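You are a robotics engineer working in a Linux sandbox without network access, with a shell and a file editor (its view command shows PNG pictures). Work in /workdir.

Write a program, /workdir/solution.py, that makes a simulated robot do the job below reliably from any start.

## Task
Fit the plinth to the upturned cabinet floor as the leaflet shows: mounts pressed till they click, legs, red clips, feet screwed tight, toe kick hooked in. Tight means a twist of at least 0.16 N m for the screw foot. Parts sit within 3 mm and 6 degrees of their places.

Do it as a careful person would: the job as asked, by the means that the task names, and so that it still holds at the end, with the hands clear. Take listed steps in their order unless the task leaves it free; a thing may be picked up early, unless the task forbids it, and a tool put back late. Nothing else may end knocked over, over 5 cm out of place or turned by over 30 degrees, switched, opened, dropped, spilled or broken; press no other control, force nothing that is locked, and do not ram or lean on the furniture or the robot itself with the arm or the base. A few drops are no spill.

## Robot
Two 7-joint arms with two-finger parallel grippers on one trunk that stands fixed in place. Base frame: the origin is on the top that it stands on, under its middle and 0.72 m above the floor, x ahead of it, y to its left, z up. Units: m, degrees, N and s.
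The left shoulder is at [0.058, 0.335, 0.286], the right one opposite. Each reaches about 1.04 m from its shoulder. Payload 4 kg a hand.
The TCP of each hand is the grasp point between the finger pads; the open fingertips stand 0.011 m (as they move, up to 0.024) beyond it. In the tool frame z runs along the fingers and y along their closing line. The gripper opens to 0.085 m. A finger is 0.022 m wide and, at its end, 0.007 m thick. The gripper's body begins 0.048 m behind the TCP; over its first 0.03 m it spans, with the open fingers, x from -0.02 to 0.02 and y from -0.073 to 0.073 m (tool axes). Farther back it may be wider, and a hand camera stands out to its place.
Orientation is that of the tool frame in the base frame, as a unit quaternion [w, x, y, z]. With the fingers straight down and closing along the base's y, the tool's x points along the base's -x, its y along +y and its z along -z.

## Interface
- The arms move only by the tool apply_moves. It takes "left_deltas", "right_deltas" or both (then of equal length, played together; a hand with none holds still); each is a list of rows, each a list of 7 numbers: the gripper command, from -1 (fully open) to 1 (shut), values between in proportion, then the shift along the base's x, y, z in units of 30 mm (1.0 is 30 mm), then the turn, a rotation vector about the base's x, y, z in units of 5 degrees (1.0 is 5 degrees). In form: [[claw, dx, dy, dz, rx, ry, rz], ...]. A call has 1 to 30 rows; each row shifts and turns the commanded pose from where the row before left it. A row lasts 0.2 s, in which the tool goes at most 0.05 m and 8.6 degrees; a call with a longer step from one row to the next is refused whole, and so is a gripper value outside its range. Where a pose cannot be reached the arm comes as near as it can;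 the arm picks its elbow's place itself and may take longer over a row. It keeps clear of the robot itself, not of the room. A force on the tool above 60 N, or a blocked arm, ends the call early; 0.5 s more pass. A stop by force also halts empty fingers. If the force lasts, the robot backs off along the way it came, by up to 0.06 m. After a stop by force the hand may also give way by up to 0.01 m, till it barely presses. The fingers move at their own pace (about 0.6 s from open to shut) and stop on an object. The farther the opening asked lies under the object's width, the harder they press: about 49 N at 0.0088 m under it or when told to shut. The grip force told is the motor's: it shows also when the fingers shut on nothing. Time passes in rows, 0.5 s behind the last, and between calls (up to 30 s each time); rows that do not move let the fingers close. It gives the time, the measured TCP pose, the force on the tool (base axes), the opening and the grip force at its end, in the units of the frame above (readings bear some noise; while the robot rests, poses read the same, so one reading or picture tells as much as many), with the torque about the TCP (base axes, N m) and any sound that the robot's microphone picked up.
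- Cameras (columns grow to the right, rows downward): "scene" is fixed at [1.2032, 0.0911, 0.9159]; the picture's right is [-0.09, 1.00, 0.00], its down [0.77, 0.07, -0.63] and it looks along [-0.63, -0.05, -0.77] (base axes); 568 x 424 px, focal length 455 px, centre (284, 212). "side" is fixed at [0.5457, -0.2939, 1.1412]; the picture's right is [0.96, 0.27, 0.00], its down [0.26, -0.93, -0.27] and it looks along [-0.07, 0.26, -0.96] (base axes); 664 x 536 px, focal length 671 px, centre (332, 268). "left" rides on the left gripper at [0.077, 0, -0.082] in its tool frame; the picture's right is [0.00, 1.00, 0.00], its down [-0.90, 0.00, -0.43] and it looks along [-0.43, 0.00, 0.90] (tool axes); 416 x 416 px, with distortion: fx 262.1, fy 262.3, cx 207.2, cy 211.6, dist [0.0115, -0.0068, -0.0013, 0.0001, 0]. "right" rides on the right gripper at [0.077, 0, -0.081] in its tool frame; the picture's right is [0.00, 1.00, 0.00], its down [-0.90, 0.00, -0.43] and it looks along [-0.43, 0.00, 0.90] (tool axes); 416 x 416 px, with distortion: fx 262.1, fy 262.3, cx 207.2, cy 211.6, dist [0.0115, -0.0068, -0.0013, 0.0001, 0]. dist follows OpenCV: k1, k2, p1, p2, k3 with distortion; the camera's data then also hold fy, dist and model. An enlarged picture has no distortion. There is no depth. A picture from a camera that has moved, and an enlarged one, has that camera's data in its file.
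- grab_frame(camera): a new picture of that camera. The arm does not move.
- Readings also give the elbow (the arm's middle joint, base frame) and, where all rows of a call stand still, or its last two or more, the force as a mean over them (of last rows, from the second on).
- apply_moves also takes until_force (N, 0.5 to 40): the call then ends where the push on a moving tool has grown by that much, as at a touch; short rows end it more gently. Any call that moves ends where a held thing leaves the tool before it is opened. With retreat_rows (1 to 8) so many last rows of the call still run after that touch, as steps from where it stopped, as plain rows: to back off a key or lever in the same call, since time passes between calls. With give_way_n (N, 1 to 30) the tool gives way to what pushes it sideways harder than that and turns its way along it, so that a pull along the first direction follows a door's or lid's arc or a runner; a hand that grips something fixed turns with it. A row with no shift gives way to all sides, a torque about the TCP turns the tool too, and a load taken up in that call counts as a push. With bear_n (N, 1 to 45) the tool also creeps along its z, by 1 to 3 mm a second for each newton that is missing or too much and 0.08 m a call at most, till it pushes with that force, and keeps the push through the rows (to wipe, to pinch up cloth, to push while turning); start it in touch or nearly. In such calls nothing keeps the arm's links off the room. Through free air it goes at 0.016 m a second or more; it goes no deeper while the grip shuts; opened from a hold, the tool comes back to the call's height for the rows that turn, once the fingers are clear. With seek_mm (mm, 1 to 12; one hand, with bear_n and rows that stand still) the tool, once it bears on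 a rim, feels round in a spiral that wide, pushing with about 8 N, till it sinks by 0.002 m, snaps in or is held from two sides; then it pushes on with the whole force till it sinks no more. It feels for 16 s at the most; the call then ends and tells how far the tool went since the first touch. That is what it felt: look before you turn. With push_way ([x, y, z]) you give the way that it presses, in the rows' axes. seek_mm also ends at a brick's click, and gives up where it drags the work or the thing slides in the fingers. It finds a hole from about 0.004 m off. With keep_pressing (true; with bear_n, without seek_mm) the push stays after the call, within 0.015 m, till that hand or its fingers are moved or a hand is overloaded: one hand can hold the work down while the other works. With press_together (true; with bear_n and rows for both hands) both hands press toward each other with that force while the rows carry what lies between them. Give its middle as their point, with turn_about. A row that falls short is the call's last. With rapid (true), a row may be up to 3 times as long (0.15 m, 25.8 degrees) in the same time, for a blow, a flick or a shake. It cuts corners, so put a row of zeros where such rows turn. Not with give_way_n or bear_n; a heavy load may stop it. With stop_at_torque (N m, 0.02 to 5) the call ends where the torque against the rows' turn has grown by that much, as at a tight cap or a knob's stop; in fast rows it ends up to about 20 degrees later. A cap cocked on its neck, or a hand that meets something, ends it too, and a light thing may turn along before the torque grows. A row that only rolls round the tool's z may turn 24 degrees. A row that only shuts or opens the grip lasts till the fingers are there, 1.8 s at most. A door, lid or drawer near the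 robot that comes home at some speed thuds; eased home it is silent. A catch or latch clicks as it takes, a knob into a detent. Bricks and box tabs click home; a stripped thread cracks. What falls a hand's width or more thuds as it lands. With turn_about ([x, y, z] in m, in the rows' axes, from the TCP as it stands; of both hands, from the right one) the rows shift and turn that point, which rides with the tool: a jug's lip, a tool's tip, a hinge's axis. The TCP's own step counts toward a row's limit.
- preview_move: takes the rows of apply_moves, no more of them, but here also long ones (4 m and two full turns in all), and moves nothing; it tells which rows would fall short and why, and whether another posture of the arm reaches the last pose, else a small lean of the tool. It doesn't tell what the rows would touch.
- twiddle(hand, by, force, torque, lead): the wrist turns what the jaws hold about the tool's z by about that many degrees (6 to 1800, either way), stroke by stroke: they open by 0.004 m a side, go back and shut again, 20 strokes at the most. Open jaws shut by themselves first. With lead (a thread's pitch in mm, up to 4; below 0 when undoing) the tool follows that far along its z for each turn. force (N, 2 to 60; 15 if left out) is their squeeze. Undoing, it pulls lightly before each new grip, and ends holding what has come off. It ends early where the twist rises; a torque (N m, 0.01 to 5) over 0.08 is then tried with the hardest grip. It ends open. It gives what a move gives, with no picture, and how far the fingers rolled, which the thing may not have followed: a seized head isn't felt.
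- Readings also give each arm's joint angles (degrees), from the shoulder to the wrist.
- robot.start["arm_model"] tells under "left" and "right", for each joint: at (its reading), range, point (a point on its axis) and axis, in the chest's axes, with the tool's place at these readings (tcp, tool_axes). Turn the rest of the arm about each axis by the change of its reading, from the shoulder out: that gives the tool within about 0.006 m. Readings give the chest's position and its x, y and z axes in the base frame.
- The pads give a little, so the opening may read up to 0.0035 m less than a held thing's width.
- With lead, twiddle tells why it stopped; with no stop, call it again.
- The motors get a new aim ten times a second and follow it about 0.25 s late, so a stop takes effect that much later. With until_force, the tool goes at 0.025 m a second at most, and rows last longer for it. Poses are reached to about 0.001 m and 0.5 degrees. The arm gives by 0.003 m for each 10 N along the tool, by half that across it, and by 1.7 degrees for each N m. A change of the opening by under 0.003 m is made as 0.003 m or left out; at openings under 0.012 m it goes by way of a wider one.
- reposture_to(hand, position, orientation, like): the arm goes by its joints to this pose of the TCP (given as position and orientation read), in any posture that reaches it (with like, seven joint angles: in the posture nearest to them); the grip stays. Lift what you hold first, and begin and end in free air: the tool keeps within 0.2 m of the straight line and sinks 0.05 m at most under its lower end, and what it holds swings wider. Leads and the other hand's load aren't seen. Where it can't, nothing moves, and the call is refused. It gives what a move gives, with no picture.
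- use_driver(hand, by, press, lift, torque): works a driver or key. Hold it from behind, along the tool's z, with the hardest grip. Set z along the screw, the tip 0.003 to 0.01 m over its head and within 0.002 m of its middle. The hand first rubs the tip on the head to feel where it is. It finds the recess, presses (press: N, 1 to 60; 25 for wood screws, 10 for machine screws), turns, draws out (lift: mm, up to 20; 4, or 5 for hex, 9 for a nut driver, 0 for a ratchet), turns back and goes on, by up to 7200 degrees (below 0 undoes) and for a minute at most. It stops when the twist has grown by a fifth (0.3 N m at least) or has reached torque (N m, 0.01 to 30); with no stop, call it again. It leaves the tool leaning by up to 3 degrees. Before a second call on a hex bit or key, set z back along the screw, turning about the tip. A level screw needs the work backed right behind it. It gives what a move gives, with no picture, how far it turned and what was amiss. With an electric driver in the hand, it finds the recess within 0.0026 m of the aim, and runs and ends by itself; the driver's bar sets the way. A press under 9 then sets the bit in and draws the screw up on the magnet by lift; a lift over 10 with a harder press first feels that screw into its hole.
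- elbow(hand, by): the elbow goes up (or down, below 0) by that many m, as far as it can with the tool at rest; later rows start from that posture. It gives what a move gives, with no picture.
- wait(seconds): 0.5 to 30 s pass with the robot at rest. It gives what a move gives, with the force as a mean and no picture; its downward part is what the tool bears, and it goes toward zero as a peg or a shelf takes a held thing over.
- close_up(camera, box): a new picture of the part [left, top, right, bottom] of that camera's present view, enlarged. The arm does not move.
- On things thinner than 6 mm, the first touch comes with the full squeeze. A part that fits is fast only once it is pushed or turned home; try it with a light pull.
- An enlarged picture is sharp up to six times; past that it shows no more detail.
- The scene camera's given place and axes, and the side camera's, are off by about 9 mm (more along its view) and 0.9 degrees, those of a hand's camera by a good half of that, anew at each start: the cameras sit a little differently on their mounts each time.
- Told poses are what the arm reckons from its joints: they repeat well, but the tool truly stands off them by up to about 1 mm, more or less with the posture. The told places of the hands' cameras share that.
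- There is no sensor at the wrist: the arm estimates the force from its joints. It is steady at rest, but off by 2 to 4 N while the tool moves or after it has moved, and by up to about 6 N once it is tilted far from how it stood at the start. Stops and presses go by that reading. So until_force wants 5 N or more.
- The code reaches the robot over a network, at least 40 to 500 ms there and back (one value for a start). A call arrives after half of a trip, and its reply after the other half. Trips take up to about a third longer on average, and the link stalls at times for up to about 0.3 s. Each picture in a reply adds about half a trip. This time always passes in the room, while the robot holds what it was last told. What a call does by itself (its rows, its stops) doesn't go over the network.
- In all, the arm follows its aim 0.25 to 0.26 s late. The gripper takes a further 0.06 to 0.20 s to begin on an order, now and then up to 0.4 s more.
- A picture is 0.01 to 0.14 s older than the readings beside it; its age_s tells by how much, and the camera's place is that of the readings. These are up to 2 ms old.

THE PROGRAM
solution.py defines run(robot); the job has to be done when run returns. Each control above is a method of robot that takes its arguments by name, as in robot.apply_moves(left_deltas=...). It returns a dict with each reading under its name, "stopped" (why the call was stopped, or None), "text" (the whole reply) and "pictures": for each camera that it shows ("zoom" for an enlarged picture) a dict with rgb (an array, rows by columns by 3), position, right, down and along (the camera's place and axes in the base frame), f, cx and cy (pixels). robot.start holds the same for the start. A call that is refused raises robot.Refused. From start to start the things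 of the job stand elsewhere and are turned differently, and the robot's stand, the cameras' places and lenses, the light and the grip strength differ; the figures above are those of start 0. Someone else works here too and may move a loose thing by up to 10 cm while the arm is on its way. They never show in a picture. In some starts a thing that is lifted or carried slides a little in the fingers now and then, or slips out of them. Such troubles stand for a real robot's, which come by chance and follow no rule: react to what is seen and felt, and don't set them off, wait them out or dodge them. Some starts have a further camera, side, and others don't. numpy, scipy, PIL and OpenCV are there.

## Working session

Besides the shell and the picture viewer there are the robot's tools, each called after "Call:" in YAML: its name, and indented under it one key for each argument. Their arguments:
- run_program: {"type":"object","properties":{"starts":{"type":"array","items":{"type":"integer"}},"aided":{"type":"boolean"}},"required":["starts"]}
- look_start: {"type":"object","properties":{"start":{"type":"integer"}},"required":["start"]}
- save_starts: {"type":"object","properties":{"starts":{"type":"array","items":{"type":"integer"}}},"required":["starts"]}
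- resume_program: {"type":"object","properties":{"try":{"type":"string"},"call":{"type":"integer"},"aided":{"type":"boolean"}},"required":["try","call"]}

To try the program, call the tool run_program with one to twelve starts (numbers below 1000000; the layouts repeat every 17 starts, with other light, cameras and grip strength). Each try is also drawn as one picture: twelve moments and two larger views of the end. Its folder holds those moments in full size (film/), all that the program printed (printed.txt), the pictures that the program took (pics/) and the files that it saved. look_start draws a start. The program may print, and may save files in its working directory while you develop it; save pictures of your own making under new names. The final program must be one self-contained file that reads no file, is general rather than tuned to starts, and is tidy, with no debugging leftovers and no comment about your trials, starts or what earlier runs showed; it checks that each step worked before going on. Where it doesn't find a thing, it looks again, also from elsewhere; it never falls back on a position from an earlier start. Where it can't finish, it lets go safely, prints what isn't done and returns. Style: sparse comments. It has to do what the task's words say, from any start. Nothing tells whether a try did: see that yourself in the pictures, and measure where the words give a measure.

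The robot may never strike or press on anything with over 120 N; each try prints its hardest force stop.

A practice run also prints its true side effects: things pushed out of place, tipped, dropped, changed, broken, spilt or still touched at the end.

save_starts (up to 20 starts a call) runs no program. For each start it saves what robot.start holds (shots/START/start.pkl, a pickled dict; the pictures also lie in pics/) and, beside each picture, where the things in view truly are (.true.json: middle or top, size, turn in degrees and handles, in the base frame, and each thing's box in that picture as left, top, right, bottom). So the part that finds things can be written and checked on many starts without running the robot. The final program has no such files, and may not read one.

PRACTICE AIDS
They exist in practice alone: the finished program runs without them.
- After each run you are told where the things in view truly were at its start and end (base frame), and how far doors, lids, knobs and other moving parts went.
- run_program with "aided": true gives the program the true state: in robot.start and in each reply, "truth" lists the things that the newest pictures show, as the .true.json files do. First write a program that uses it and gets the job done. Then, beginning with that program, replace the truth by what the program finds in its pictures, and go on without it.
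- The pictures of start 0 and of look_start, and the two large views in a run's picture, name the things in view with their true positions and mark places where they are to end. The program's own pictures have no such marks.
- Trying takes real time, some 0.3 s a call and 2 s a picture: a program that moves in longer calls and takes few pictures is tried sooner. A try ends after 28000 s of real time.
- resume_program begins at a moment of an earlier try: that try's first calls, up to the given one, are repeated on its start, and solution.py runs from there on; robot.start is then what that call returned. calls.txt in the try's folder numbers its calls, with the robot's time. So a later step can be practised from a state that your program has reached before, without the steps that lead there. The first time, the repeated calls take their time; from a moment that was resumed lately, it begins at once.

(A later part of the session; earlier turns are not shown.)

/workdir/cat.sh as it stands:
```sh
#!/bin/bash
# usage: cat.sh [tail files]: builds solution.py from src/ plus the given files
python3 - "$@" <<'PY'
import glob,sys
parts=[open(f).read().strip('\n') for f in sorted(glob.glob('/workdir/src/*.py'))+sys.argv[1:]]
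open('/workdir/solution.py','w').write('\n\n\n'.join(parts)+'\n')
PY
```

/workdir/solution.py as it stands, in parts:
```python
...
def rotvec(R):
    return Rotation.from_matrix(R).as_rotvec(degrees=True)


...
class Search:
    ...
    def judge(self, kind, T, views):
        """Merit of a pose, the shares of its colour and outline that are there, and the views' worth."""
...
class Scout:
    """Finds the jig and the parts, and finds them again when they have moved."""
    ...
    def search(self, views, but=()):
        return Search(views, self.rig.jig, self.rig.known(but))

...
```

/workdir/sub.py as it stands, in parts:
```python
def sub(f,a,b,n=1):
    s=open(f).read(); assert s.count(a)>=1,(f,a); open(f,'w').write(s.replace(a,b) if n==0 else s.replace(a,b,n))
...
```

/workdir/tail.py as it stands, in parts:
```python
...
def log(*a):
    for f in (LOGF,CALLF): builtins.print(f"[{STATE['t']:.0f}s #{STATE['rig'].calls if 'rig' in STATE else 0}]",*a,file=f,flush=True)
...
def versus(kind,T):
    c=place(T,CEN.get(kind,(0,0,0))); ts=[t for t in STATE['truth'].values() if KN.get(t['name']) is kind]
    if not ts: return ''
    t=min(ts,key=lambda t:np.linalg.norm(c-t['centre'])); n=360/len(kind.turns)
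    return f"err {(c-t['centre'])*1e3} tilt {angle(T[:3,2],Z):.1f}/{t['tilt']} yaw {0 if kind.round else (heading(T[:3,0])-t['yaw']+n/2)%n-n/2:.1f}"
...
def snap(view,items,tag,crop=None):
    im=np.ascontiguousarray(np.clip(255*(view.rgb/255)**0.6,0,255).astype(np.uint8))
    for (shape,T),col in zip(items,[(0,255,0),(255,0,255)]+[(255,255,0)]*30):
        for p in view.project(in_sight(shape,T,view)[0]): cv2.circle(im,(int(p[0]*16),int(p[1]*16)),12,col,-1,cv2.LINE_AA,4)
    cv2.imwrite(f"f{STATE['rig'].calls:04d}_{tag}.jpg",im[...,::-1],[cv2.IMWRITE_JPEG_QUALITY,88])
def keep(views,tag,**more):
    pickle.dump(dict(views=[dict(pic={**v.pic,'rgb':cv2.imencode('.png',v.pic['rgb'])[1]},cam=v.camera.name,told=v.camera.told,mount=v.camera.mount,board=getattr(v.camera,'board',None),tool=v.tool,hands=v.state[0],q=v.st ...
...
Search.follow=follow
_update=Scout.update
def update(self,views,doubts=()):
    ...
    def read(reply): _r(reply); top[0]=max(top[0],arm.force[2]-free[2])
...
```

```bash
cd /workdir && cat src/i_find.py src/k_scout.py
```

```text
# ---------------------------------------------------------------- finding things by their colour and outline

def best(options):
    return max(options, key=lambda option: option[0])


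def support(jig, points):
    """The height of the jig or the bench under each point."""
    over = (abs(place(inv(jig), points)[..., None, :2] - JIG[:, :2]) < JIG[:, 3:5]).all(-1)
    return (over * (JIG[:, 2] + JIG[:, 5])).max(-1)


def balance(views, jig):
    """Notes for each camera how the jig's brown board looks in it."""
    points = place(jig, grid(np.arange(-0.43, 0.43, 0.01), np.arange(-0.13, 0.15, 0.01), 0.014).reshape(-1, 3))
    points = points[support(jig, points) < 0.015]
    for camera in {view.camera for view in views}:
        colours = [view.sample(view.project(points))[view.shows(points)] for view in views if view.camera is camera]
        camera.board = np.median(np.log(np.concatenate(colours) + 4), 0)


class Search:
    """Views in which the known things are masked, so that what is left of a colour is a part."""

    def __init__(self, views, jig, known):
        self.views, self.jig = views, jig
        self.ground = Body(JIG, jig, JIG_SHAPE)
        self.known, self.clear, self.plain = [], {}, {}
        for view in views:
            self.clear[view] = np.full(view.size[::-1], 255, np.uint8)
            u, v = (np.arange(0, n, 4) + 1.5 for n in view.size)
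            under = place(inv(jig), view.on_plane(grid(u, v)[..., :2], 0))[..., :2]
            bench = ((under > BENCH[0]) & (under < BENCH[1])).all(-1)
            self.plain[view] = cv2.resize(np.where(bench, 255, 50).astype(np.uint8), tuple(view.size))
            for shape, T in view.hands:
                self.mask(view, shape, T, 0.003)
            for *centre, r in view.links[view.depth(view.links[:, :3]) > 0.1]:
                cv2.circle(self.clear[view], view.project(np.array(centre)).astype(int),
                           int(r * view.f / view.depth(np.array(centre))), 0, -1)
        for body in known:
            self.add(body)

    def mask(self, view, shape, T, rim):
        covered = np.zeros_like(self.clear[view])
        view.paint(covered, shape, T, 1)
        side = 1 + 2 * round(rim * view.f / max(view.depth(T[:3, 3]), 0.1))
        self.clear[view][cv2.dilate(covered, np.ones((side, side))) > 0] = 0

    def add(self, body):
        self.known.append(body)
        for view in self.views:
            self.mask(view, body.shape, body.T, 0.001 if isinstance(body, Part) else 0.003)

    @property
    def blockers(self):
        return [(body.shape, body.T) for body in self.known + [self.ground]]

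    def evidence(self, view, colour, points):
        """For and against the colour at each point (1 to -1), and how well the view can tell."""
        uv = view.project(points)
        clear = view.sample(uv, self.clear[view]) / 255 * view.frames(points)
        votes = view.sample(uv, view.colours[colour]) / 127.5 - 1
        return clear * np.where(votes > 0, votes * view.sample(uv, self.plain[view]) / 255, votes), clear

    def seed(self, kind, heights, low, high, spent):
        """The place between two corners where most views agree on the kind's colour, or None."""
        flat = place(self.jig, grid(*[np.arange(a, b, 0.004) for a, b in zip(low, high)]))
        options = [(0.06 * 0.003 / kind.grain, None)]
        for height in heights:
            points = flat + (support(self.jig, flat) + height)[..., None] * Z
            votes, clear = np.moveaxis([self.evidence(view, kind.colour, points) for view in self.views], 1, 0)
            agreed = np.clip((votes.sum(0) + np.minimum(votes, 0).sum(0) - 0.9) / (clear.sum(0) / 2 + 0.1), 0, 1)
            for point in spent:
                agreed[np.linalg.norm(points - point, axis=-1) < 0.7 * kind.shape.radius] = 0
            for body in self.known:
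                agreed[agreed > 0] *= distance(body.solids, place(inv(body.T), points[agreed > 0])) > 0.003
            agreed = cv2.GaussianBlur(agreed, (0, 0), 1100 * kind.grain)
            options.append((agreed.max(), points.reshape(-1, 3)[agreed.argmax()]))
        return best(options)[1]

    def nearest(self, kind, middle):
        """The few views that show most of the kind's colour round the middle."""
        disc = kind.shape.radius * grid(*[np.linspace(-0.5, 0.5, 11)] * 2).reshape(-1, 3)
        worth = {view: np.maximum(self.evidence(view, kind.colour, middle + disc @ align(Z, middle - view.eye).T)[0], 0)
                 .mean() / np.sqrt(np.linalg.norm(middle - view.eye)) for view in self.views}
        return sorted((view for view in worth if worth[view] > 0.3 * max(worth.values())), key=worth.get)[-5:]

    def guesses(self, kind, middle, views, count=9, reach=9):
        """The poses near the middle whose outlines best cover the colour in all views."""
        steps = np.arange(-reach, reach + 1)
        moves = np.array(list(itertools.product(steps, repeat=3)))
        moves = moves[np.linalg.norm(moves, axis=1) <= reach]
        half = int(1.1 * kind.shape.radius / kind.grain) + 1
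        side, total = 2 * half + 1, np.zeros((len(kind.attitudes), len(moves)), np.float32)
        skin = (kind.shape.skin[0] / kind.grain - 0.45 * unit(kind.shape.skin[1])).astype(np.float32)
        fine = (np.arange(3 * (side + 2 * reach)) - 1) / 3 - half - reach
        for view in views:
            R = align(Z, middle - view.eye)
            votes, clear = self.evidence(view, kind.colour, middle + kind.grain * grid(fine, fine) @ R.T)
            patch = cv2.resize((votes - 0.05 * (1 - clear)).astype(np.float32), (side + 2 * reach,) * 2,
                               interpolation=cv2.INTER_AREA)
            windows = np.lib.stride_tricks.sliding_window_view(patch, (side, side)).reshape(-1, side * side)
            outlines = np.zeros((len(kind.attitudes), side * side), np.float32)
            for k in range(0, len(outlines), 400):
                x, y, z = np.moveaxis((R.T @ kind.attitudes[k:k + 400]).astype(np.float32) @ skin.T, 1, 0)
                scale = 1 / (1 + z * np.float32(kind.grain / np.linalg.norm(middle - view.eye)))
                u, v = (np.clip(w * scale + (half + 0.5), 0, side - 1).astype(np.int32) for w in (x, y))
                np.put_along_axis(outlines[k:k + 400], v * side + u, 1, 1)
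            du, dv = np.round(moves @ R[:, :2]).astype(int).T + reach
            total += (outlines @ windows.T)[:, dv * len(steps) + du]
        level = support(self.jig, middle + kind.shape.radius * grid((-0.6, 0, 0.6), (-0.6, 0, 0.6))).max()
        lowest = (kind.attitudes[:, 2] @ kind.shape.corners.T).min(1)[:, None] + middle[2] + kind.grain * steps
        aloft = np.where(lowest < -1.5 * kind.grain, np.inf, np.clip((lowest - level) / kind.grain - 1, 0, 3))
        total -= (0.1 * (abs(total.max()) + 1e-9) * aloft).astype(np.float32)[:, moves[:, 2] + reach]
        order = np.argsort(-total.max(1))
        tilts = np.digitize(angle(kind.attitudes[order, :, 2], Z), (12, 45, 80, 100, 168))
        found = []
        for k in [*order[np.unique(tilts, return_index=True)[1]], *order[:300]]:
            T = pose(middle + kind.grain * moves[total[k].argmax()], kind.attitudes[k])
            if len(found) < count and all(kind.apart(T, other)[1] > 25 for other in found):
                found.append(T)
        return found

    def borders(self, colour, view, points, along, out, reach):
        """Looks across the outline for where the colour ends."""
        offsets = np.linspace(-reach, reach, 21)
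        votes, _ = self.evidence(view, colour, points[:, None] + offsets[:, None] * out[:, None])
        inside = np.cumsum(votes - 0.5 * offsets / reach, 1)
        step = inside.argmax(1)
        sure = np.clip(2 * inside.max(1) - inside[:, -1] - 6, 0, 10) / 10
        return out, -(offsets[step] + reach / 20), sure * out.any(1) / (1 + (1.5 * offsets[step] / reach) ** 2)

    def traced(self, kind, T, views):
        """For each edge point in sight: how surely it is there, whether it is on the outline, how long it looks."""
        rows = [np.zeros((3, 0))]
        for view in views:
            points, along, out = in_sight(kind.shape, T, view, self.blockers)
            if len(points) > 3:
                slack = kind.grain / 8 + 0.6 * view.depth(T[:3, 3]) / view.f
                _, misfit, weight = view.edges(points, along, 2 * slack)
                length = np.linalg.norm(np.cross(along, unit(points - view.eye)), axis=1)
                rows.append([weight * np.exp(-(misfit / slack) ** 2), out.any(1), length])
        return np.hstack(rows)

    def judge(self, kind, T, views):
        """Merit of a pose, the shares of its colour and outline that are there, and the views' worth."""
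        shape, (points, areas) = kind.shape, kind.shape.skin
        gain = seen = worth = 0.0
        for view in views:
            eye = place(inv(T), view.eye)
            shown = np.maximum(np.einsum("ni,ni->n", unit(eye - points), areas), 0)
            shown[shown > 0] *= ~shape.covers(eye, points[shown > 0])
            votes, clear = self.evidence(view, kind.colour, place(T, points))
            open_air = shown * ~hidden_from(view.eye, place(T, points), [(JIG_SHAPE, self.jig)])
            gain, seen = gain + open_air @ (votes * kind.signs), seen + open_air @ clear
            worth += open_air @ clear / shown.sum()
        found, outer, length = self.traced(kind, T, views)
        edges = (found - 0.25).sum() * shape.spacing * kind.grain / 2
        return gain + edges, gain / max(seen, 1e-9), found @ (outer * length) / max(outer @ length, 1), worth

    def gap(self, kind, T):
        """How far a pose floats over all that could bear it, or sinks into the board or the bench."""
        points = place(T, kind.shape.corners)
        spheres = np.column_stack([points, np.zeros(len(points))])
        sunk = -distance(JIG[1:2], place(inv(self.jig), points)).min()
        return max(clearance(self.known + [self.ground], spheres), -points[:, 2].min(), 2 * sunk)

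    def weigh(self, kind, T, views):
        merit = self.judge(kind, T, views)[0]
        doubt = 0 if kind is LEAFLET else np.clip(self.gap(kind, T) / kind.grain - 1, 0, 5) / 10
        return merit - doubt * abs(merit), kind, T

    def settle(self, kind, T, views):
        """The merit, kind and pose after fitting to the colour and then to the edges."""
        scale, wide = kind.grain / 0.003, kind in (LEAFLET, KICK)
        stiffness = firm((300, 300, 0.1), (0.05, 0.05, 100)) if wide else None
        for reaches in ((10, 8, 6), (4, 3)):
            if wide:
                level = np.median(support(self.jig, place(T, kind.balls[:, :3]))) if kind is KICK else 0.006
                T = shifted(T, (level - place(T, kind.shape.corners)[:, 2].min()) * Z)
            T = fit(kind.shape, T, views, self.blockers, np.multiply(reaches, scale), stiffness,
                    functools.partial(self.borders, kind.colour))
        up = max((*T[:3, :3].T, *-T[:3, :3].T), key=lambda axis: axis[2])
        starts = [T] + [pose(T[:3, 3], align(up, Z) @ T[:3, :3])] * bool(2 < angle(up, Z) < 20)
        reaches = np.multiply((3, 2, 1.5, 1, 0.7), scale ** 0.7)
        return best(self.weigh(kind, fit(kind.shape, T, views, self.blockers, reaches, stiffness), views) for T in starts)

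    def identify(self, kinds, middle):
        views = self.nearest(kinds[0], middle)
        options = [self.settle(kind, T, self.views if kind is KICK else views)
                   for kind in kinds for T in self.guesses(kind, middle, views)]
        _, kind, T = best(options)
        for twins in kind.twins:
            options = [self.weigh(kind, fit(kind.shape, T @ twin, self.views, self.blockers), self.views)
                       for twin in (np.eye(4), *twins)]
            T = best(options)[2]
        return kind, T

    def parts(self, kinds, heights, low=BENCH[0], high=(0.64, 0.4), most=14):
        """All parts of these kinds, which share a colour."""
        found, spent = [], []
        while len(found) < most and len(spent) < 6:
            middle = self.seed(kinds[0], heights, low, high, spent)
            if middle is None:
                break
            kind, T = self.identify(kinds, middle)
            _, colour, outline, worth = self.judge(kind, T, self.views)
            if colour > (0.2 if kind is LEAFLET else 0.4) and outline > 0.4 and worth > 0.9:
                found.append(Part(kind, T))
                self.add(found[-1])
            else:
                spent.append(middle)
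        return found

    def refits(self, kind, T, stiffness):
        """Two fits of a part that should be near T: by its edges, and by its colour first."""
        scale = (kind.grain / 0.003) ** 0.5
        rough = fit(kind.shape, T, self.views, self.blockers, np.multiply((7, 5, 4, 3), scale), stiffness,
                    functools.partial(self.borders, kind.colour))
        reaches = np.multiply((2.5, 1.5, 1, 1, 0.6, 0.5), scale)
        return [kind.nearest(fit(kind.shape, start, self.views, self.blockers, reaches, stiffness), T)
                for start in (T, rough)]

    def follow(self, kind, T, stiffness):
        """The pose of a part that should be near T, or None if it is not there, and the views' worth."""
        fits = self.refits(kind, T, stiffness)
        _, colour, outline, worth, found = best((*self.judge(kind, one, self.views), one) for one in fits)
        return found if outline > max(0.4, 0.68 - colour / 2) else None, worth

    def heaps(self, colour, cell=0.016):
        """A mound over each wide patch of this colour on the bench: for a rag, which has no fixed shape."""
        flat = grid(*[np.arange(a - 0.05, b - 0.1, cell) for a, b in BENCH.T], 0.012)
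        votes = sum(self.evidence(view, colour, place(self.jig, flat + offset))[0]
                    for view in self.views for offset in cell / 4 * np.array([X, -X, Y, -Y]))
        count, labels, stats, _ = cv2.connectedComponentsWithStats((votes > 1).astype(np.uint8))
        patches = np.zeros(labels.shape, np.uint8)
        for k in range(1, count):
            if stats[k, cv2.CC_STAT_AREA] * cell ** 2 > 0.008:
                cv2.fillConvexPoly(patches, cv2.convexHull(np.argwhere(labels == k)[:, ::-1]), 1)
        tops = np.minimum(1.7 * cell * cv2.distanceTransform(patches, cv2.DIST_L2, 3), 0.15)
        columns = [(x, y, top / 2, cell / 2, cell / 2, top / 2, 0, 0)
                   for (x, y, _), top in zip(flat[tops > 0], tops[tops > 0])]
        return [Body(columns, self.jig)] if columns else []


def easel(sheet):
    """The leaflet's stand, behind and under its sheet."""
    solids = np.array([slab(-212, 212, -76, 120, 0, 4), slab(-212, 212, 5, 120, 0, 130)])
    return Body(solids, pose(sheet[:3, 3] * (1, 1, 0), turn(Z, heading(sheet[:3, 0]))), outline(solids))
# ---------------------------------------------------------------- keeping track of the parts

NEEDED = {MOUNT: 4, LEG: 4, CLIP: 2, FOOT: 4, KICK: 1}
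SEARCHES = (((KICK,), (0.05,)), ((MOUNT, FOOT), (0.016,)), ((CLIP,), (0.008,)), ((LEG,), (0.013, 0.04)))
AT_REST = firm((8, 8, 1), (2, 2, 8))
SEATED = firm((3, 3, 0.7), (1.5, 1.5, 2))


def patch(T, hx, hy):
    return place(T, grid(np.linspace(-hx, hx, 5), np.linspace(-hy, hy, 5), 0.035).reshape(-1, 3))


def corners(*things, margin=0.01):
    """Points round things that have a shape and a pose."""
    return np.vstack([place(T, shape.corners + margin * np.sign(shape.corners)) for shape, T in things])


class Scout:
    """Finds the jig and the parts, and finds them again when they have moved."""

    def __init__(self, rig):
        self.rig = rig

    def find_jig(self):
        rig = self.rig
        views = [camera.panorama(3) for camera in rig.fixed]
        tries = itertools.product((0.55, 0.4), (0, 0.2, -0.2))
        while True:
            for view in views:
                jig = find_floor(view)
                if jig is not None:
                    return jig, views
            middle = next(tries, None)
            if middle is None:
                raise Trouble("the cabinet floor was not found")
            views.append(rig.look(patch(pose((*middle, 0)), 0.15, 0.15), 0.5, views[len(rig.fixed):]))

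    def survey(self):
        """Measures the cameras by the floor's holes and finds all that stands round the floor."""
        rig = self.rig
        jig, views = self.find_jig()
        screen = outline(np.array([slab(-200, 200, 330, 400, 0, 230), slab(-160, 160, 152, 160, 0, 112)]))
        rig.fixtures = [Body(JIG, jig), Body(NEXT_TABLE, jig), Body([slab(-680, 640, -200, 480, 0, 130)], jig),
                        Body([slab(-280, 280, 240, 480, 0, 265)], jig, screen)]
        floor = patch(jig @ pose(0.02 * Y), 0.15, 0.12)
        for arm, x in zip(rig.arms[::-1], (-0.33, 0.35)):
            wide, near = [], []
            for _ in range(3):
                wide.append(rig.look(patch(jig @ pose((x, 0.055, 0)), 0.15, 0.2), 0.45, wide, [arm], 3))
            while len(near) < 2 or len(near) < 5 and np.sum(np.array(calibrate(near, jig)[1]) >= 6) < 2:
                near.append(rig.look(floor, 0.38, near + wide[-1:], [arm]))
            views += wide + near
        rig.jig, counts = calibrate(views, jig)
        rig.fixed = [camera for camera, count in zip(rig.fixed, counts) if count >= 6]
        views = [view for view in views if view.camera.arm or view.camera in rig.fixed]
        balance(views, rig.jig)
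        rig.fixtures = []
        search = self.search(views)
        sheets = search.parts((LEAFLET,), (0.1,), most=1)
        stand = [Body(sheets[0].solids, sheets[0].T, LEAFLET.shape), easel(sheets[0].T)] if sheets else [
            Body([slab(-280, 280, 240, 480, 0, 265)], rig.jig, screen)]
        rig.fixtures = [Body(JIG, rig.jig), Body(NEXT_TABLE, rig.jig), *stand, *search.heaps("orange")]
        self.update(views)

    def search(self, views, but=()):
        return Search(views, self.rig.jig, self.rig.known(but))

    def missing(self, kinds=tuple(NEEDED)):
        return sum(max(0, NEEDED[kind] - sum(part.kind is kind for part in self.rig.parts)) for kind in kinds)

    def loose(self, kind):
        held = [arm.load for arm in self.rig.arms]
        return [part for part in self.rig.parts if part.kind is kind and not part.seated and part not in held]

    def update(self, views, doubts=()):
        """Forgets the loose parts that are no longer where they were, and searches for all that are missing."""
        for part in [part for kind in NEEDED for part in self.loose(kind)]:
            some = [view for view in views if view.frames(part.T[:3, 3])]
            T, worth = None, 0
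            if len(some) > 1:
                T, worth = self.search(some, [part]).follow(part.kind, part.T, AT_REST / 10)
            if T is None and (worth > 0.9 or part in doubts):
                self.rig.parts.remove(part)
            elif T is not None and (worth > 1.5 or part in doubts):
                part.T = T
        search = self.search(views)
        for higher in (0, 0.03, 0.06, 0.09):
            for kinds, heights in SEARCHES:
                self.rig.parts += search.parts(kinds, np.add(heights, higher), most=self.missing(kinds))

    def rescan(self, middle, doubts=()):
        """Looks at the bench round a point from three sides."""
        views = []
        for _ in range(3):
            views.append(self.rig.look(patch(pose(middle * (1, 1, 0)), 0.1, 0.1), 0.38, views))
        self.update(views + [camera.panorama(3) for camera in self.rig.fixed], doubts)

    def wanted(self, kind, near):
        """The loose parts of a kind; if none is known, the bench is searched from a point outward."""
        areas = place(self.rig.jig, grid((-0.48, -0.24, 0, 0.24, 0.48), (-0.03, 0.22)).reshape(-1, 3))
        for middle in sorted(areas, key=lambda middle: np.linalg.norm(middle - near)):
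            if not self.loose(kind):
                self.rescan(middle)
        return self.loose(kind)

    def confirm(self, part, views, stiffness, shift, spin):
        """Refits a part; tells whether it is within so many mm and degrees of where it was thought to be."""
        T, _ = self.search(views, [part]).follow(part.kind, part.T, stiffness)
        if T is None or not part.kind.near(T, part.T, shift, spin):
            return False
        part.T = T
        return True

    def glance(self, arm, *parts):
        return arm.camera.close_up(corners(*((part.shape, part.T) for part in parts)))

    def inspect(self, arm, views):
        """Measures how the part sits in the fingers, between whose pads it may have slid or turned."""
        part, kind, search = arm.load, arm.load.kind, self.search(views, [arm.load])
        pads = arm.T @ pose((fingertip(arm.held) - 0.01) * Z)

        def rated(T):
            found, outer, length = search.traced(kind, T, views)
            weight = length * (1 + outer)
            return found @ weight / (weight.sum() + 10) - np.dot(kind.apart(T, part.T), (4, 0.002)), T

        def tried(T, spin=20):
            return best(map(rated, search.refits(kind, T, firm((4, 0.6, 3), (1, spin, 1), arm.T[:3, :3]))))

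        found = [tried(part.T, 8)]
        if search.judge(kind, found[0][1], views)[2] < 0.8 or not kind.near(found[0][1], part.T, 2, 2):
            moves = itertools.product((0, 15, -15, 30, -30), (0, 0.006, -0.006), (0, 0.007, -0.007))
            others = [tried(pads @ pose((x, 0, z), turn(Y, spin)) @ inv(pads) @ part.T) for spin, x, z in moves]
            found += [best((other, tried(other[1]))) for other in sorted(others, key=lambda other: other[0])[-5:]]
        T = best(found)[1]
        if search.judge(kind, T, views)[2] < 0.6:
            return False
        part.T, arm.grip = T, inv(arm.T) @ T
        return True
```

```bash
cd /workdir && cat src/j_plan.py
```

```text
# ---------------------------------------------------------------- choosing grasps

BACK = 0.08
STEEPEST = {MOUNT: 33, LEG: 63, CLIP: 33, FOOT: 12, KICK: 18}
RESTING, HANDING = 7, 10
CATCH = 180
SCREWED = 0.011
RESTS = np.array([(0, y, FLOOR_TOP) for y in (0.01, 0.07, -0.05)])


class Seat:
    """Where a part goes and how far it slides in, with the seats under it and the mouth of their parts (mm)."""

    def __init__(self, kind, T, depth=0, bases=(), mouth=(0, 0, 0), hover=45):
        self.kind, self.T, self.bases, self.mouth = kind, T, bases, np.multiply(mouth, MM)
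        self.depth, self.hover = depth * MM, (depth + hover) * MM
        self.part, self.done, self.unthreaded = None, False, False

    def holds(self, part):
        """Whether the part is in this seat; a foot may be screwed on by any amount."""
        sunk = np.clip(part.T[2, 3] - self.T[2, 3], -SCREWED * (self.kind is FOOT), 0)
        return self.kind.near(part.T, shifted(self.T, sunk * Z), 4, 6)

    def fill(self, part):
        self.part, part.seated, self.done, self.unthreaded = part, True, self.kind is not FOOT, False

    def empty(self):
        part, self.part, self.done = self.part, None, False
        part.seated = False
        return part


def backed(tools, by=BACK):
    return tools @ pose(-by * Z)


def lift(part):
    return max(0.05, 0.095 - part.T[2, 3])


def tilt(tools):
    return angle(tools[..., :3, 2], -Z)


def peeping(tool, hover):
    """Over the tool's place, and a little aside so that the camera sees past the held part."""
    return shifted(tool, hover * Z - 0.025 * unit(tool[:3, 0] * (1, 1, 0)))


def crowding(tool, width, bodies, spare, rise=0.0):
    """The cost of narrow gaps as the hand comes in along its axis, spare wider a side, and goes up shut."""
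    coming = carried(np.array([backed(tool, by) for by in (0, 0.02, 0.045, BACK)]), hand(width + 2 * spare).balls)
    going = carried(shifted(tool, np.arange(0, rise + 0.001, 0.025)[:, None] * Z), hand(width).balls)
    return cramp(clearance(bodies, np.vstack([*coming, *going]), 0.005), 0.005)


def reaching(arm, tools, cost):
    """Adds the arm's least strain in each pose to the cost."""
    cost = cost.copy()
    k = np.flatnonzero(np.isfinite(cost))
    if len(k):
        cost[k] += arm.postures(tools[k])[1].min(-1)
    return cost


class Planner:
    """Finds ways to bring a part of one kind to an open seat: at once, by a rest, or by the other hand."""

    def __init__(self, rig, kind, seats, moving=()):
        self.rig, self.kind, self.known = rig, kind, {}
        self.bodies = {arm: rig.obstacles(arm, moving) for arm in rig.arms}
        self.loose = [part for part in rig.obstacles(None, moving) if isinstance(part, Part) and not part.seated]
        self.seats = self.free(seats, kind.turns)
        self.rests = self.free(self.spots(np.eye(3), kind.shape.corners[:, 2].min(), 360 // len(kind.turns)), kind.turns)
        self.bounds = np.minimum(*(self.leaning(kind.grasps[0], resting) for resting in (False, True)))

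    def spots(self, R, low, spins):
        """Places on the middle of the floor for a part that reaches so low in this attitude."""
        return [Seat(self.kind, self.rig.jig @ pose(rest - low * Z, turn(Z, a) @ R))
                for rest in RESTS for a in range(0, spins, 30)]

    def free(self, seats, spins):
        return [(seat, seat.T @ spin) for seat in seats
                if clearance(self.loose, carried(seat.T, self.kind.balls)) > 0.002 for spin in spins]

    def leaning(self, tools, resting):
        """The cost of setting a part down with a slanted hand."""
        steepest = 70 if resting else STEEPEST[self.kind]
        return np.where(tilt(tools) < steepest, 2 * (tilt(tools) / max(steepest, 30)) ** 2, np.inf) + RESTING * resting

    def put(self, arm, grasp, width, ways):
        """The cost, then the seat or rest, the part's pose there and the posture over it."""
        resting = ways is not self.seats
        tools = np.reshape([goal @ grasp for _, goal in ways], (-1, 4, 4))
        cost = self.leaning(tools, resting) + self.rig.shunned(arm, tools)

        def weigh(k):
            tool, hover = tools[k], ways[k][0].hover
            narrow = crowding(tool, width, self.bodies[arm], 0.005, hover)
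            if np.isinf(narrow) or clearance(self.bodies[arm], carried(peeping(tool, hover), hand(width).balls)) < 0.005:
                return np.inf, None
            rolls = range(0, CATCH + 1, 30) if self.kind is FOOT and not resting else [0]
            more, q = arm.posture([peeping(tool, hover), backed(tool), *(tool @ pose(R=turn(Z, a)) for a in rolls)],
                                  self.bodies[arm], arm.q)
            return cost[k] + narrow + more, (*ways[k], q)

        return cheapest(reaching(arm, tools, cost), weigh)

    def upright(self, arm, grasp, width):
        """Puts the part on a seat or else on a rest."""
        found = self.put(arm, grasp, width, self.seats)
        return found if found[0] < RESTING else least(found, self.put(arm, grasp, width, self.rests))

    def anyhow(self, arm):
        """Puts the held part on a rest whichever way up it is, with the hand upright."""
        grasp, R = inv(arm.grip), DOWN @ arm.grip[:3, :3]
        low = min((self.kind.shape.corners @ R[2]).min(), R[2] @ grasp[:3, 3] - fingertip(arm.held) - 0.004)
        return self.put(arm, grasp, arm.held, self.free(self.spots(R, low, 360), [np.eye(4)]))

    def putting(self, arm, g):
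        """The cost of setting the part down upright by one of the kind's grasps."""
        if (arm, g) not in self.known:
            self.known[arm, g] = self.upright(arm, *(column[g] for column in self.kind.grasps[:2]))[0]
        return self.known[arm, g]

    def takings(self, arm, grasp, width):
        """The grasps and widths by which the other hand could take the part over, the best first."""
        grasps, widths, costs = self.kind.grasps
        aloft = pose(2 * Z)
        theirs = (self.kind.turns[:, None] @ grasps).reshape(-1, 4, 4)
        holder = [Body(hand(width + 2 * spare).solids, aloft @ backed(grasp, by))
                  for spare, by in ((0, 0), (0.005, 0), (0.005, 0.03))]
        apart = np.where(angle(theirs[:, :3, 2], grasp[:3, 2]) > 55, HANDING, np.inf)

        def weigh(k):
            g = k % len(grasps)
            cost = apart[k] + costs[g] + crowding(aloft @ theirs[k], widths[g], holder, 0.006)
            return cost + (self.putting(arm.other, g) if np.isfinite(cost) else 0), (theirs[k], widths[g])

        return ranked(apart + np.tile(costs + self.bounds, len(self.kind.turns)), weigh)

    def pick(self, parts):
        """The cost, then the best part, arm, tool pose, grasp, width, spare opening and posture to begin with."""
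        grasps, widths, costs = self.kind.grasps
        ahead = np.minimum(self.bounds, HANDING + 1)

        @functools.cache
        def onward(arm, g):
            cost = self.putting(arm, g)
            if cost > HANDING + 1:
                cost = min(cost, next(self.takings(arm, grasps[g], widths[g]), [np.inf])[0])
            return cost

        def weigh(k):
            _, cost, part, arm, tool, g, spare = options[k]
            cost += crowding(tool, widths[g], self.rig.obstacles(arm, [part]), spare, lift(part))
            if spare > 0.02:
                cost += cramp(clearance([part], carried(tool, hand(FULL_OPEN).balls)), 0.005)
            if np.isinf(cost):
                return np.inf, None
            for by, more in ((BACK, 0), (BACK / 2, 1)):
                poses = backed(tool, by), tool, shifted(tool, lift(part) * Z)
                strain, q = arm.posture(poses, self.rig.obstacles(arm), arm.q)
                if q is not None:
                    return cost + more + strain + onward(arm, g), (part, arm, tool, grasps[g], widths[g], spare, q)
            return np.inf, None

        found = (np.inf, None)
        for spare, twist, extra in ((0.009, 0, 0), (0.004, 0, 3), (0.03, 22, 14), (0.03, -22, 14),
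                                    (0.03, 42, 17), (0.03, -42, 17)):
            options = []
            for part, arm in itertools.product(parts, self.rig.arms) if extra + 1 < found[0] else ():
                spun = pose(part.T[:3, 3], turn(Z, twist) @ part.T[:3, :3])
                tools = (spun @ self.kind.turns[:, None] @ grasps).reshape(-1, 4, 4)
                some = np.flatnonzero(tilt(tools) < 72)
                tools, g = tools[some], some % len(grasps)
                cost = extra + costs[g] + (tilt(tools) / 50) ** 2 + self.rig.shunned(arm, tools)
                bounds = reaching(arm, tools, cost + ahead[g])
                options += [(bounds[k], cost[k], part, arm, tools[k], g[k], spare)
                            for k in np.flatnonzero(bounds < found[0])]
            found = least(found, cheapest([option[0] for option in options], weigh))
        return found

    def meeting(self, arm):
        """The cost of a hand-over, then the other hand's grasp and width, and both arms' postures."""
        grasp = inv(arm.grip)
        found = (np.inf, None)
        for cost, (theirs, width) in itertools.islice(self.takings(arm, grasp, arm.held), 4):
            across = align(grasp[:3, 2] - theirs[:3, 2], -arm.out * Y)
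            poses = np.array([pose(place(self.rig.jig, (0, 0.02, z)), turn(Z, a) @ turn(X, b) @ turn(Y, c) @ across)
                              for z in (0.19, 0.25, 0.32) for a in (0, -30, 30) for b in (0, -30, 30)
                              for c in range(0, 360, 30)])
            costs = cost + 15 * (poses[:, 2, 3] - 0.19) + self.rig.shunned(arm, poses @ grasp)

            def weigh(k):
                mine, other = poses[k] @ grasp, poses[k] @ theirs
                gap = min(clearance(self.bodies[arm], np.vstack([
                    carried(mine, hand(arm.held).balls), carried(poses[k], self.kind.balls)])),
                    clearance(self.bodies[arm.other], carried(other, hand(width + 0.012).balls)))
                first, q = arm.posture([mine, backed(mine)], self.bodies[arm], arm.q)
                if q is None:
                    return np.inf, None
                second, p = arm.other.posture([backed(other), other], self.bodies[arm.other] + arm.bodies(q)[:1],
                                              arm.other.q)
                return costs[k] + cramp(gap - 0.01, 0.02) + first + second, (theirs, width, q, p)

            bounds = reaching(arm, poses @ grasp, reaching(arm.other, poses @ theirs, costs))
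            found = least(found, cheapest(bounds, weigh))
        return found


def screwing(rig, foot):
    """The cost, then the arm, tool pose and posture for turning a foot from above."""
    tools = pose(foot.T[:3, 3] + (0.001 + fingertip(0.042)) * Z, turn(Z, np.arange(0, 360, 15)) @ DOWN)
    options = [(np.inf, None)]
    for arm in rig.arms:
        for tool, cost in zip(tools, rig.shunned(arm, tools)):
            strain, q = arm.posture([backed(tool), tool, tool @ pose(R=turn(Z, 40))], rig.obstacles(arm), arm.q)
            if q is not None:
                options.append((cost + strain + ((q[6] + 45) / 45) ** 2, (arm, tool, q)))
    return least(*options)
```

```bash
cd /workdir && cat src/l_job.py
```

```text
# ---------------------------------------------------------------- the job

TIGHT = 0.26
PITCH = 1.85


def layout(jig):
    """All seats, in the leaflet's order."""
    def at(corner, z):
        return jig @ pose(corner + z * MM * Z)

    mounts = [Seat(MOUNT, at(corner, 38), 12) for corner in CORNERS]
    legs = [Seat(LEG, at(corner, 78.5), 19, [mount], (0, 0, 18)) for corner, mount in zip(CORNERS, mounts)]
    clips = [Seat(CLIP, at(corner, 64), 51, [leg], (0, 0, 28.5), 55) for corner, leg in zip(CORNERS[:2], legs)]
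    feet = [Seat(FOOT, at(corner, 132), 2, [leg], (0, 0, 41.5)) for corner, leg in zip(CORNERS, legs)]
    return mounts + legs + clips + feet + [Seat(KICK, at(-94.25 * MM * Y, 81), 13, clips, (0, -31, 8), 95)]


class Job:
    def __init__(self, robot):
        self.rig = Rig(robot)
        self.scout = Scout(self.rig)
        self.seats = []
        self.doubts = []
        self.spoilt = self.baffled = False

    # ---- taking

    def travel(self, arm, q, tool):
        """Goes to a posture on the way to a tool pose, which is shunned if that fails."""
        arm.other.park()
        try:
            arm.go(q)
        except Trouble:
            self.rig.failures.append((arm, tool))
            raise

    def seize(self, arm, part, tool, grasp, width):
        """From in front of the part: comes in, shuts and checks the width."""
        start = arm.T
        arm.slide(backed(tool, np.linalg.norm(tool[:3, 3] - start[:3, 3]) - 0.005))
        arm.slide(tool, pace=0.005, until_force=10)
        if np.linalg.norm(arm.T[:3, 3] - tool[:3, 3]) < 0.003:
            opening = arm.width
            arm.jaws(0)
            if abs(arm.width - width) < 0.004:
                arm.load, arm.held, arm.grip = part, arm.width, inv(grasp)
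                return
            arm.jaws(opening)
        arm.slide(start, pace=0.02)
        self.rig.failures.append((arm, tool))
        raise Trouble(f"the {arm.side} hand missed the {part.kind.name}")

    def take(self, part, arm, tool, grasp, width, spare, q):
        self.travel(arm, q, tool)
        arm.jaws(width + 2 * spare)
        self.doubts.append(part)
        before = part.T
        if not self.scout.confirm(part, [self.scout.glance(arm, part)], AT_REST, 6, 10):
            raise Trouble(f"the {part.kind.name} has moved")
        self.seize(arm, part, part.T @ inv(before) @ tool, grasp, width)
        self.doubts.remove(part)
        self.spoilt = self.baffled = False
        lying = arm.T
        if arm.slide(shifted(arm.T, lift(part) * Z), pace=0.005, until_force=30):
            arm.slide(lying, pace=0.005, until_force=10)
            self.doubts.append(self.release(arm))
            self.rig.failures.append((arm, tool))
            self.adopt(part.kind)
            raise Trouble(f"the {part.kind.name} is held fast")
        self.scout.inspect(arm, [self.scout.glance(arm, part)])

    def fetch(self, kind, seats):
        """Takes a part for one of the seats, or else one that is in the way."""
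        loose = self.scout.wanted(kind, self.rig.jig[:3, 3])
        if not loose:
            raise Stuck(f"a {kind.name} was not found")
        astray = [part for part in loose if support(self.rig.jig, part.T[:3, 3]) >= FLOOR_TOP - MM]
        planner = Planner(self.rig, kind, seats, loose)
        plan = planner.pick(astray)[1] or planner.pick(loose)[1]
        if plan is None and self.baffled:
            plan = self.clearing(loose + seats)
        if plan is None:
            self.doubts.append(loose[0])
            self.baffled = True
            raise Trouble(f"no way to take a {kind.name}")
        self.take(*plan)

    def clearing(self, things):
        """A plan to take the loose part that lies nearest to the things."""
        others = [part for kind in NEEDED if kind is not things[0].kind for part in self.scout.loose(kind)]
        gaps = [min(np.linalg.norm(part.T[:3, 3] - thing.T[:3, 3]) for thing in things) for part in others]
        plans = (Planner(self.rig, others[k].kind, [], [others[k]]).pick([others[k]])[1]
                 for k in np.argsort(gaps) if gaps[k] < 0.12)
        return next(filter(None, plans), None)

    def release(self, arm):
        part, arm.load = arm.load, None
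        arm.jaws(arm.held + 0.011)
        arm.slide(backed(arm.T, 0.02), pace=0.008)
        arm.slide(backed(arm.T, BACK - 0.02), pace=0.02)
        return part

    def hand_over(self, arm, grasp, width, q, p):
        part, taker = arm.load, arm.other
        tool = arm.forward(q)[2]
        self.travel(arm, q, tool)
        self.scout.inspect(arm, [self.scout.glance(arm, part)])
        taker.jaws(width + 0.012)
        self.rig.failures.append((arm, tool))
        taker.go(p)
        self.scout.confirm(part, [self.scout.glance(taker, part)], firm((2, 2, 2), (2, 2, 2)), 6, 8)
        self.seize(taker, part, part.T @ grasp, grasp, width)
        self.rig.failures.pop()
        self.release(arm)
        self.spoilt = False
        arm.park()
        self.scout.inspect(taker, [self.scout.glance(taker, part)])

    # ---- fitting

    def deliver(self, arm, seats):
        """Brings the held part to a seat if it can, else to a rest or to the other hand."""
        planner = Planner(self.rig, arm.load.kind, seats)
        cost, plan = planner.upright(arm, inv(arm.grip), arm.held)
        if cost > HANDING + 1 and seats:
            other, meeting = planner.meeting(arm)
            if other < cost:
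                return self.hand_over(arm, *meeting)
        seat, goal, q = plan or planner.anyhow(arm)[1] or (None,) * 3
        if seat is None:
            raise Stuck(f"no way to set the {arm.load.kind.name} down")
        tool = goal @ inv(arm.grip)
        self.travel(arm, q, tool)
        self.rig.failures.append((arm, tool))
        if seat in seats:
            self.insert(arm, seat, goal)
        else:
            self.set_down(arm, goal)
        self.rig.failures.pop()

    def set_down(self, arm, goal):
        self.scout.inspect(arm, [self.scout.glance(arm, arm.load)])
        tool = goal @ inv(arm.grip)
        arm.slide(shifted(tool, 0.02 * Z))
        arm.slide(shifted(tool, -0.008 * Z), pace=0.002, until_force=8)
        part = self.release(arm)
        if not self.scout.confirm(part, [self.scout.glance(arm, part)], AT_REST, 6, 10):
            self.doubts.append(part)

    def aim(self, arm, seat, goal, helped):
        """Measures the held part and what takes it in the same pictures; gives the goal as they show it."""
        part, bases = arm.load, [base.part for base in seat.bases]
        spots = np.vstack([corners((part.shape, part.T), *((base.shape, base.T) for base in bases)),
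                           place(goal, part.shape.corners)])
        views = [arm.camera.close_up(spots)]
        if helped or not self.scout.inspect(arm, views):
            views.append(self.rig.look(spots, 0.3, views, [arm.other], 1))
            arm.other.park()
            self.scout.inspect(arm, views)
        if not bases:
            holes = place(self.rig.jig, HOLES)
            misses = [spot - hole for view in views for spot in dark_spots(view, goal[:3, 3], 0.04) for hole in holes
                      if np.linalg.norm(spot - hole) < 0.005]
            return shifted(goal, np.mean(misses, 0) if misses else 0)
        for base in bases:
            self.scout.confirm(base, views, SEATED, 5, 6)
        seen = np.array([place(base.T, seat.mouth) for base in bases])
        meant = np.array([place(base.kind.nearest(base.T, base.part.T), seat.mouth) for base in seat.bases])
        if len(bases) > 1:
            spin = heading(seen[1] - seen[0]) - heading(meant[1] - meant[0])
        else:
            spin = heading(bases[0].kind.nearest(bases[0].T, seat.T)[:3, 0]) - heading(seat.T[:3, 0])
        return pose(goal[:3, 3] + (seen - meant).mean(0) * (1, 1, 0), turn(Z, wrap(spin)) @ goal[:3, :3])

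    def lower(self, arm, seat, goal):
        """Slides the held part into its seat; tells whether it went home."""
        part, tool = arm.load, goal @ inv(arm.grip)
        if tilt(tool) > STEEPEST[part.kind] + 8:
            raise Trouble(f"the {part.kind.name} has turned in the fingers")
        arm.slide(shifted(tool, seat.hover * Z))
        arm.slide(shifted(tool, (seat.depth + 0.008) * Z), pace=0.005, until_force=10)
        arm.settle()
        free = arm.force
        self.rig.heard.clear()
        arm.slide(shifted(tool, -0.008 * Z), pace=0.002, until_force=9)
        if part.T[2, 3] - goal[2, 3] < 0.003 and (part.kind is not MOUNT or self.press(arm, free)):
            return True
        arm.slide(shifted(arm.T, seat.hover * Z), pace=0.005, until_force=30)
        arm.slide(peeping(tool, seat.hover))
        return False

    def insert(self, arm, seat, goal):
        part = arm.load
        if not any(self.lower(arm, seat, self.aim(arm, seat, goal, k > 0 or part.kind is KICK)) for k in range(3)):
            self.spoilt = True
            raise Trouble(f"the {part.kind.name} did not go in")
        if part.kind is FOOT:
            self.catch(arm)
        self.release(arm)
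        part.T = part.kind.nearest(seat.T, part.T)
        if not self.scout.confirm(part, [self.scout.glance(arm, part)], SEATED, 4, 6) and part.kind is not MOUNT:
            self.doubts.append(part)
            raise Trouble(f"the {part.kind.name} is not seen in its place")
        seat.fill(part)

    def press(self, arm, free):
        """Pushes down, harder and harder; tells whether it clicked."""
        for _ in range(16):
            if "snap" in self.rig.heard or arm.force[2] - free[2] > 50:
                break
            arm.slide(shifted(arm.aim, -0.004 * Z), pace=0.002)
        arm.slide(arm.T, pace=0.004)
        return "snap" in self.rig.heard

    def catch(self, arm):
        """The first half turn of a foot, without letting go."""
        count = CATCH // 8
        arm.rows([(0, 0, -(PITCH * 8 / 360 + 0.1) / 30, 0, 0, -8 / 5)] * count, arm.aim,
                 turn_about=(arm.load.T[:3, 3] - arm.T[:3, 3]).tolist(), stop_at_torque=0.5)
        arm.aim = arm.T

    def tighten(self, seat):
        part = seat.part
        _, plan = screwing(self.rig, part)
        if plan is None:
            raise Stuck("no way to turn a foot")
        arm, tool, q = plan
        self.travel(arm, q, tool)
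        arm.jaws(0.054)
        self.scout.confirm(part, [self.scout.glance(arm, part)], firm((3, 3, 1), (2, 2, 2)), 4, 6)
        tool[:2, 3] = part.T[:2, 3]
        arm.slide(backed(tool, 0.04))
        stopped = arm.slide(tool, pace=0.005, until_force=10)
        for _ in range(0 if stopped else 6):
            stopped = self.rig.call("twiddle", hand=arm.side, by=1080, force=20, torque=TIGHT, lead=PITCH)["stopped"]
            arm.aim = arm.T
            if stopped:
                arm.jaws(0.054)
            if stopped and ("twist" in stopped or "nothing" in stopped):
                break
        arm.jaws(0.054)
        arm.slide(backed(arm.T), pace=0.02)
        part.T = shifted(seat.T, -SCREWED * Z)
        down = self.scout.confirm(part, [self.scout.glance(arm, part)], firm((3, 3, 3), (2, 2, 2)), 4, 6)
        seat.done = down and "torque asked" in (stopped or "")
        if not seat.done:
            self.rig.failures.append((arm, tool))
            self.doubts.append(seat.empty())
            seat.unthreaded = not down and not stopped
            raise Trouble("the foot is not tight yet")

    # ---- checking

    def adopt(self, *kinds):
        """Takes note of parts that are found in their seats."""
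        for seat in self.seats:
            for part in self.scout.loose(seat.kind) if seat.kind in kinds else ():
                if not (seat.part or seat.unthreaded) and all(base.part for base in seat.bases) and seat.holds(part):
                    seat.fill(part)

    def look_again(self):
        part = self.doubts[0]
        if part in self.scout.loose(part.kind):
            self.scout.rescan(part.T[:3, 3], [part])
            self.adopt(LEG, CLIP, FOOT, KICK)
        self.doubts.remove(part)

    def audit(self):
        """Looks at the fitted parts from several sides, and opens the seats of those that are not there."""
        unsure, views = [seat for seat in self.seats if seat.part and seat.kind is not MOUNT], []
        while unsure and len(views) < 4:
            views.append(self.rig.look(np.array([seat.T[:3, 3] for seat in unsure]), 0.35, views))
            if len(views) > 1:
                unsure = [seat for seat in unsure if not (
                    self.scout.confirm(seat.part, views, SEATED, 6, 8) and seat.holds(seat.part))]
        for seat in unsure[::-1]:
            if not any(other.part for other in self.seats if seat in other.bases):
                self.doubts.append(seat.empty())
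        if self.doubts:
            raise Trouble(f"a {self.doubts[0].kind.name} is not seen in its place")

    # ---- the whole

    def step(self):
        """Does the next thing; tells whether all is done."""
        waiting = [seat for seat in self.seats if not seat.done]
        seats = [seat for seat in waiting if seat.kind is waiting[0].kind]
        holder = next((arm for arm in self.rig.arms if arm.load), None)
        if holder and not holder.holding:
            self.lose(holder)
        elif holder:
            self.deliver(holder, [seat for seat in seats if seat.kind is holder.load.kind and not self.spoilt])
        elif self.doubts:
            self.look_again()
        elif self.spoilt or not waiting:
            self.spoilt = False
            self.audit()
            return not waiting
        elif any(seat.part for seat in seats):
            self.tighten(next(seat for seat in seats if seat.part))
        else:
            self.fetch(waiting[0].kind, seats)
        return False

    def lose(self, arm):
        self.doubts.append(arm.load)
        arm.load = None
        arm.jaws(arm.held + 0.011)
        arm.slide(shifted(arm.T, 0.06 * Z), pace=0.01)

    def work(self):
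        for arm in self.rig.arms:
            arm.slide(shifted(arm.T, max(0, 0.38 - arm.T[2, 3]) * Z))
        for arm in self.rig.arms:
            arm.park()
        self.scout.survey()
        self.seats = layout(self.rig.jig)
        self.assemble()

    def assemble(self):
        troubles = 0
        for _ in range(200):
            try:
                if self.step():
                    return
            except Trouble as trouble:
                troubles += 1
                if troubles > 25:
                    raise
                print(f"Trying again: {trouble}.")
        raise Stuck("the work makes no headway")

    def let_go(self, arm):
        """Sets down what is still held: on a rest if it can, else on whatever is under it."""
        try:
            self.deliver(arm, [])
        except (Trouble, Stuck):
            if arm.holding:
                arm.slide(shifted(arm.T, -arm.T[2, 3] * Z), pace=0.01, until_force=8)
                self.release(arm)

    def withdraw(self):
        """Leaves the hands empty and clear of the work."""
        for arm in self.rig.arms:
            with contextlib.suppress(Trouble):
                if arm.holding:
                    self.let_go(arm)
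            arm.load = None
        for arm in self.rig.arms:
            try:
                arm.park()
            except Trouble:
                arm.slide(shifted(arm.T, 0.1 * Z), until_force=15)


def run(robot):
    job = Job(robot)
    try:
        job.work()
    except (Trouble, Stuck) as reason:
        left = [seat.kind.name for seat in job.seats if not seat.done] or ["all parts"] * (not job.seats)
        print(f"Stopped: {reason}. Not done: {', '.join(left) or 'the last check'}.")
    job.withdraw()
```

```bash
cd /workdir && cat sub.py && python3 - <<'E'
from sub import *
sub('tail.py',"_update=Scout.update","""_inspect=Scout.inspect
def inspect(self,arm,views):
    part=arm.load; T=part.T; t=time.process_time(); r=_inspect(self,arm,views); P=part.T
    j=self.search(views,[part]).judge(part.kind,P,views)
    log(f"  inspect {part.kind.name} {'ok' if r else 'NONE'} col {j[1]:.2f} out {j[2]:.2f} w {j[3]:.1f} moved {(P[:3,3]-T[:3,3])*1e3} {rotvec(P[:3,:3]@T[:3,:3].T)} cpu {time.process_time()-t:.0f}",versus(part.kind,P))
    STATE['n']+=1
    for i,v in enumerate(views): snap(v,[(part.kind.shape,P)],f"{STATE['n']}inspect{i}")
    keep(views,f"{STATE['n']}inspect",kind=part.kind.name,T=T,found=P,held=arm.held,armT=arm.T,known=[(b.kind.name,b.T) for b in self.rig.parts if b is not part])
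    return r
Scout.inspect=inspect
_update=Scout.update""")
E
echo '{}' > opt.txt; ./cat.sh tail.py; python3 -c "import ast;ast.parse(open('solution.py').read())"; cat t16.py; df -h /workdir | tail -1; du -sh runs; free -m
```

```text
def sub(f,a,b,n=1):
    s=open(f).read(); assert s.count(a)>=1,(f,a); open(f,'w').write(s.replace(a,b) if n==0 else s.replace(a,b,n))
def between(f,a,b,new):
    s=open(f).read(); i=s.index(a); j=s.index(b,i) if b else len(s); open(f,'w').write(s[:i]+new+s[j:])
# offline: calibrate + find all from a run's survey pickle
from dev import *
import resource
KN={'leg mount':MOUNT,'square plinth leg':LEG,'toe kick clip':CLIP,'screw foot':FOOT,'toe kick':KICK}
CEN={CLIP:(0,-.0105,0),KICK:(0,.0087,0)}
def rss(): return resource.getrusage(0).ru_maxrss//1024
class R:
    arms=[]
    def known(s,but=()): return [b for b in s.fixtures+[s.mast]+s.columns+s.parts if b.shape and b not in but]
def do(run):
    f=sorted(glob.glob(f'runs/{run}/p*_update.pkl'))[0]; D=loadp(f); vs=D['views']; t0=time.time()
    for v in vs: v.camera.mount=v.camera.told; v.T=v.tool@v.camera.told
    J0=next(j for j in map(find_floor,vs) if j is not None)
    J,counts=calibrate(vs,J0); print(run,'first',J0[:2,3],'jig',J[:2,3],round(heading(J[:3,0]),2),counts,'rss',rss())
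    rig=R(); rig.jig=J; rig.parts=[]; rig.fixtures=[]
    mast=np.array([rod(48,0,70),rod(32,70,90),slab(-102,69,-26,26,84,112),rod(22,110,1200)]); rig.mast=Body(mast,shape=outline(mast))
    rig.columns=[Body(c,shape=outline(c)) for c in (np.array([rod(50,0,335,60,y)]) for y in (330,-330))]
    balance(vs,J); sc=Scout(rig); sh=sc.search(vs).parts((LEAFLET,),(0.1,),most=1)
    if sh: rig.fixtures=[Body(sh[0].solids,sh[0].T,LEAFLET.shape),easel(sh[0].T)]
    sc.update(vs)
    tr=eval(open(f'runs/{run}/truth0.txt').read()) if 0 else D['truth']
    errs=[]
    for p in rig.parts:
        c=place(p.T,CEN.get(p.kind,(0,0,0))); ts=[t for t in tr if KN.get(t['name']) is p.kind]
        t=min(ts,key=lambda t:np.linalg.norm(c-t['centre'])) if ts else None
        errs.append(f"{p.kind.name[0]}{np.linalg.norm(c-t['centre'])*1e3:.1f}/{angle(p.T[:3,2],Z)-t['tilt']:.0f}" if t else p.kind.name[0]+'?')
    print('  leaflet',len(sh),'missing',sc.missing(),' '.join(errs),f'cpu {time.time()-t0:.0f} rss',rss(),flush=True)
if __name__=='__main__':
    for run in sys.argv[1:]: do(run)
/dev/vda        252G  4.8G   77G   6% /
3.3G	runs
               total        used        free      shared  buff/cache   available
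Mem:            3984         362        3384          13         467        3622
Swap:              0           0           0
```

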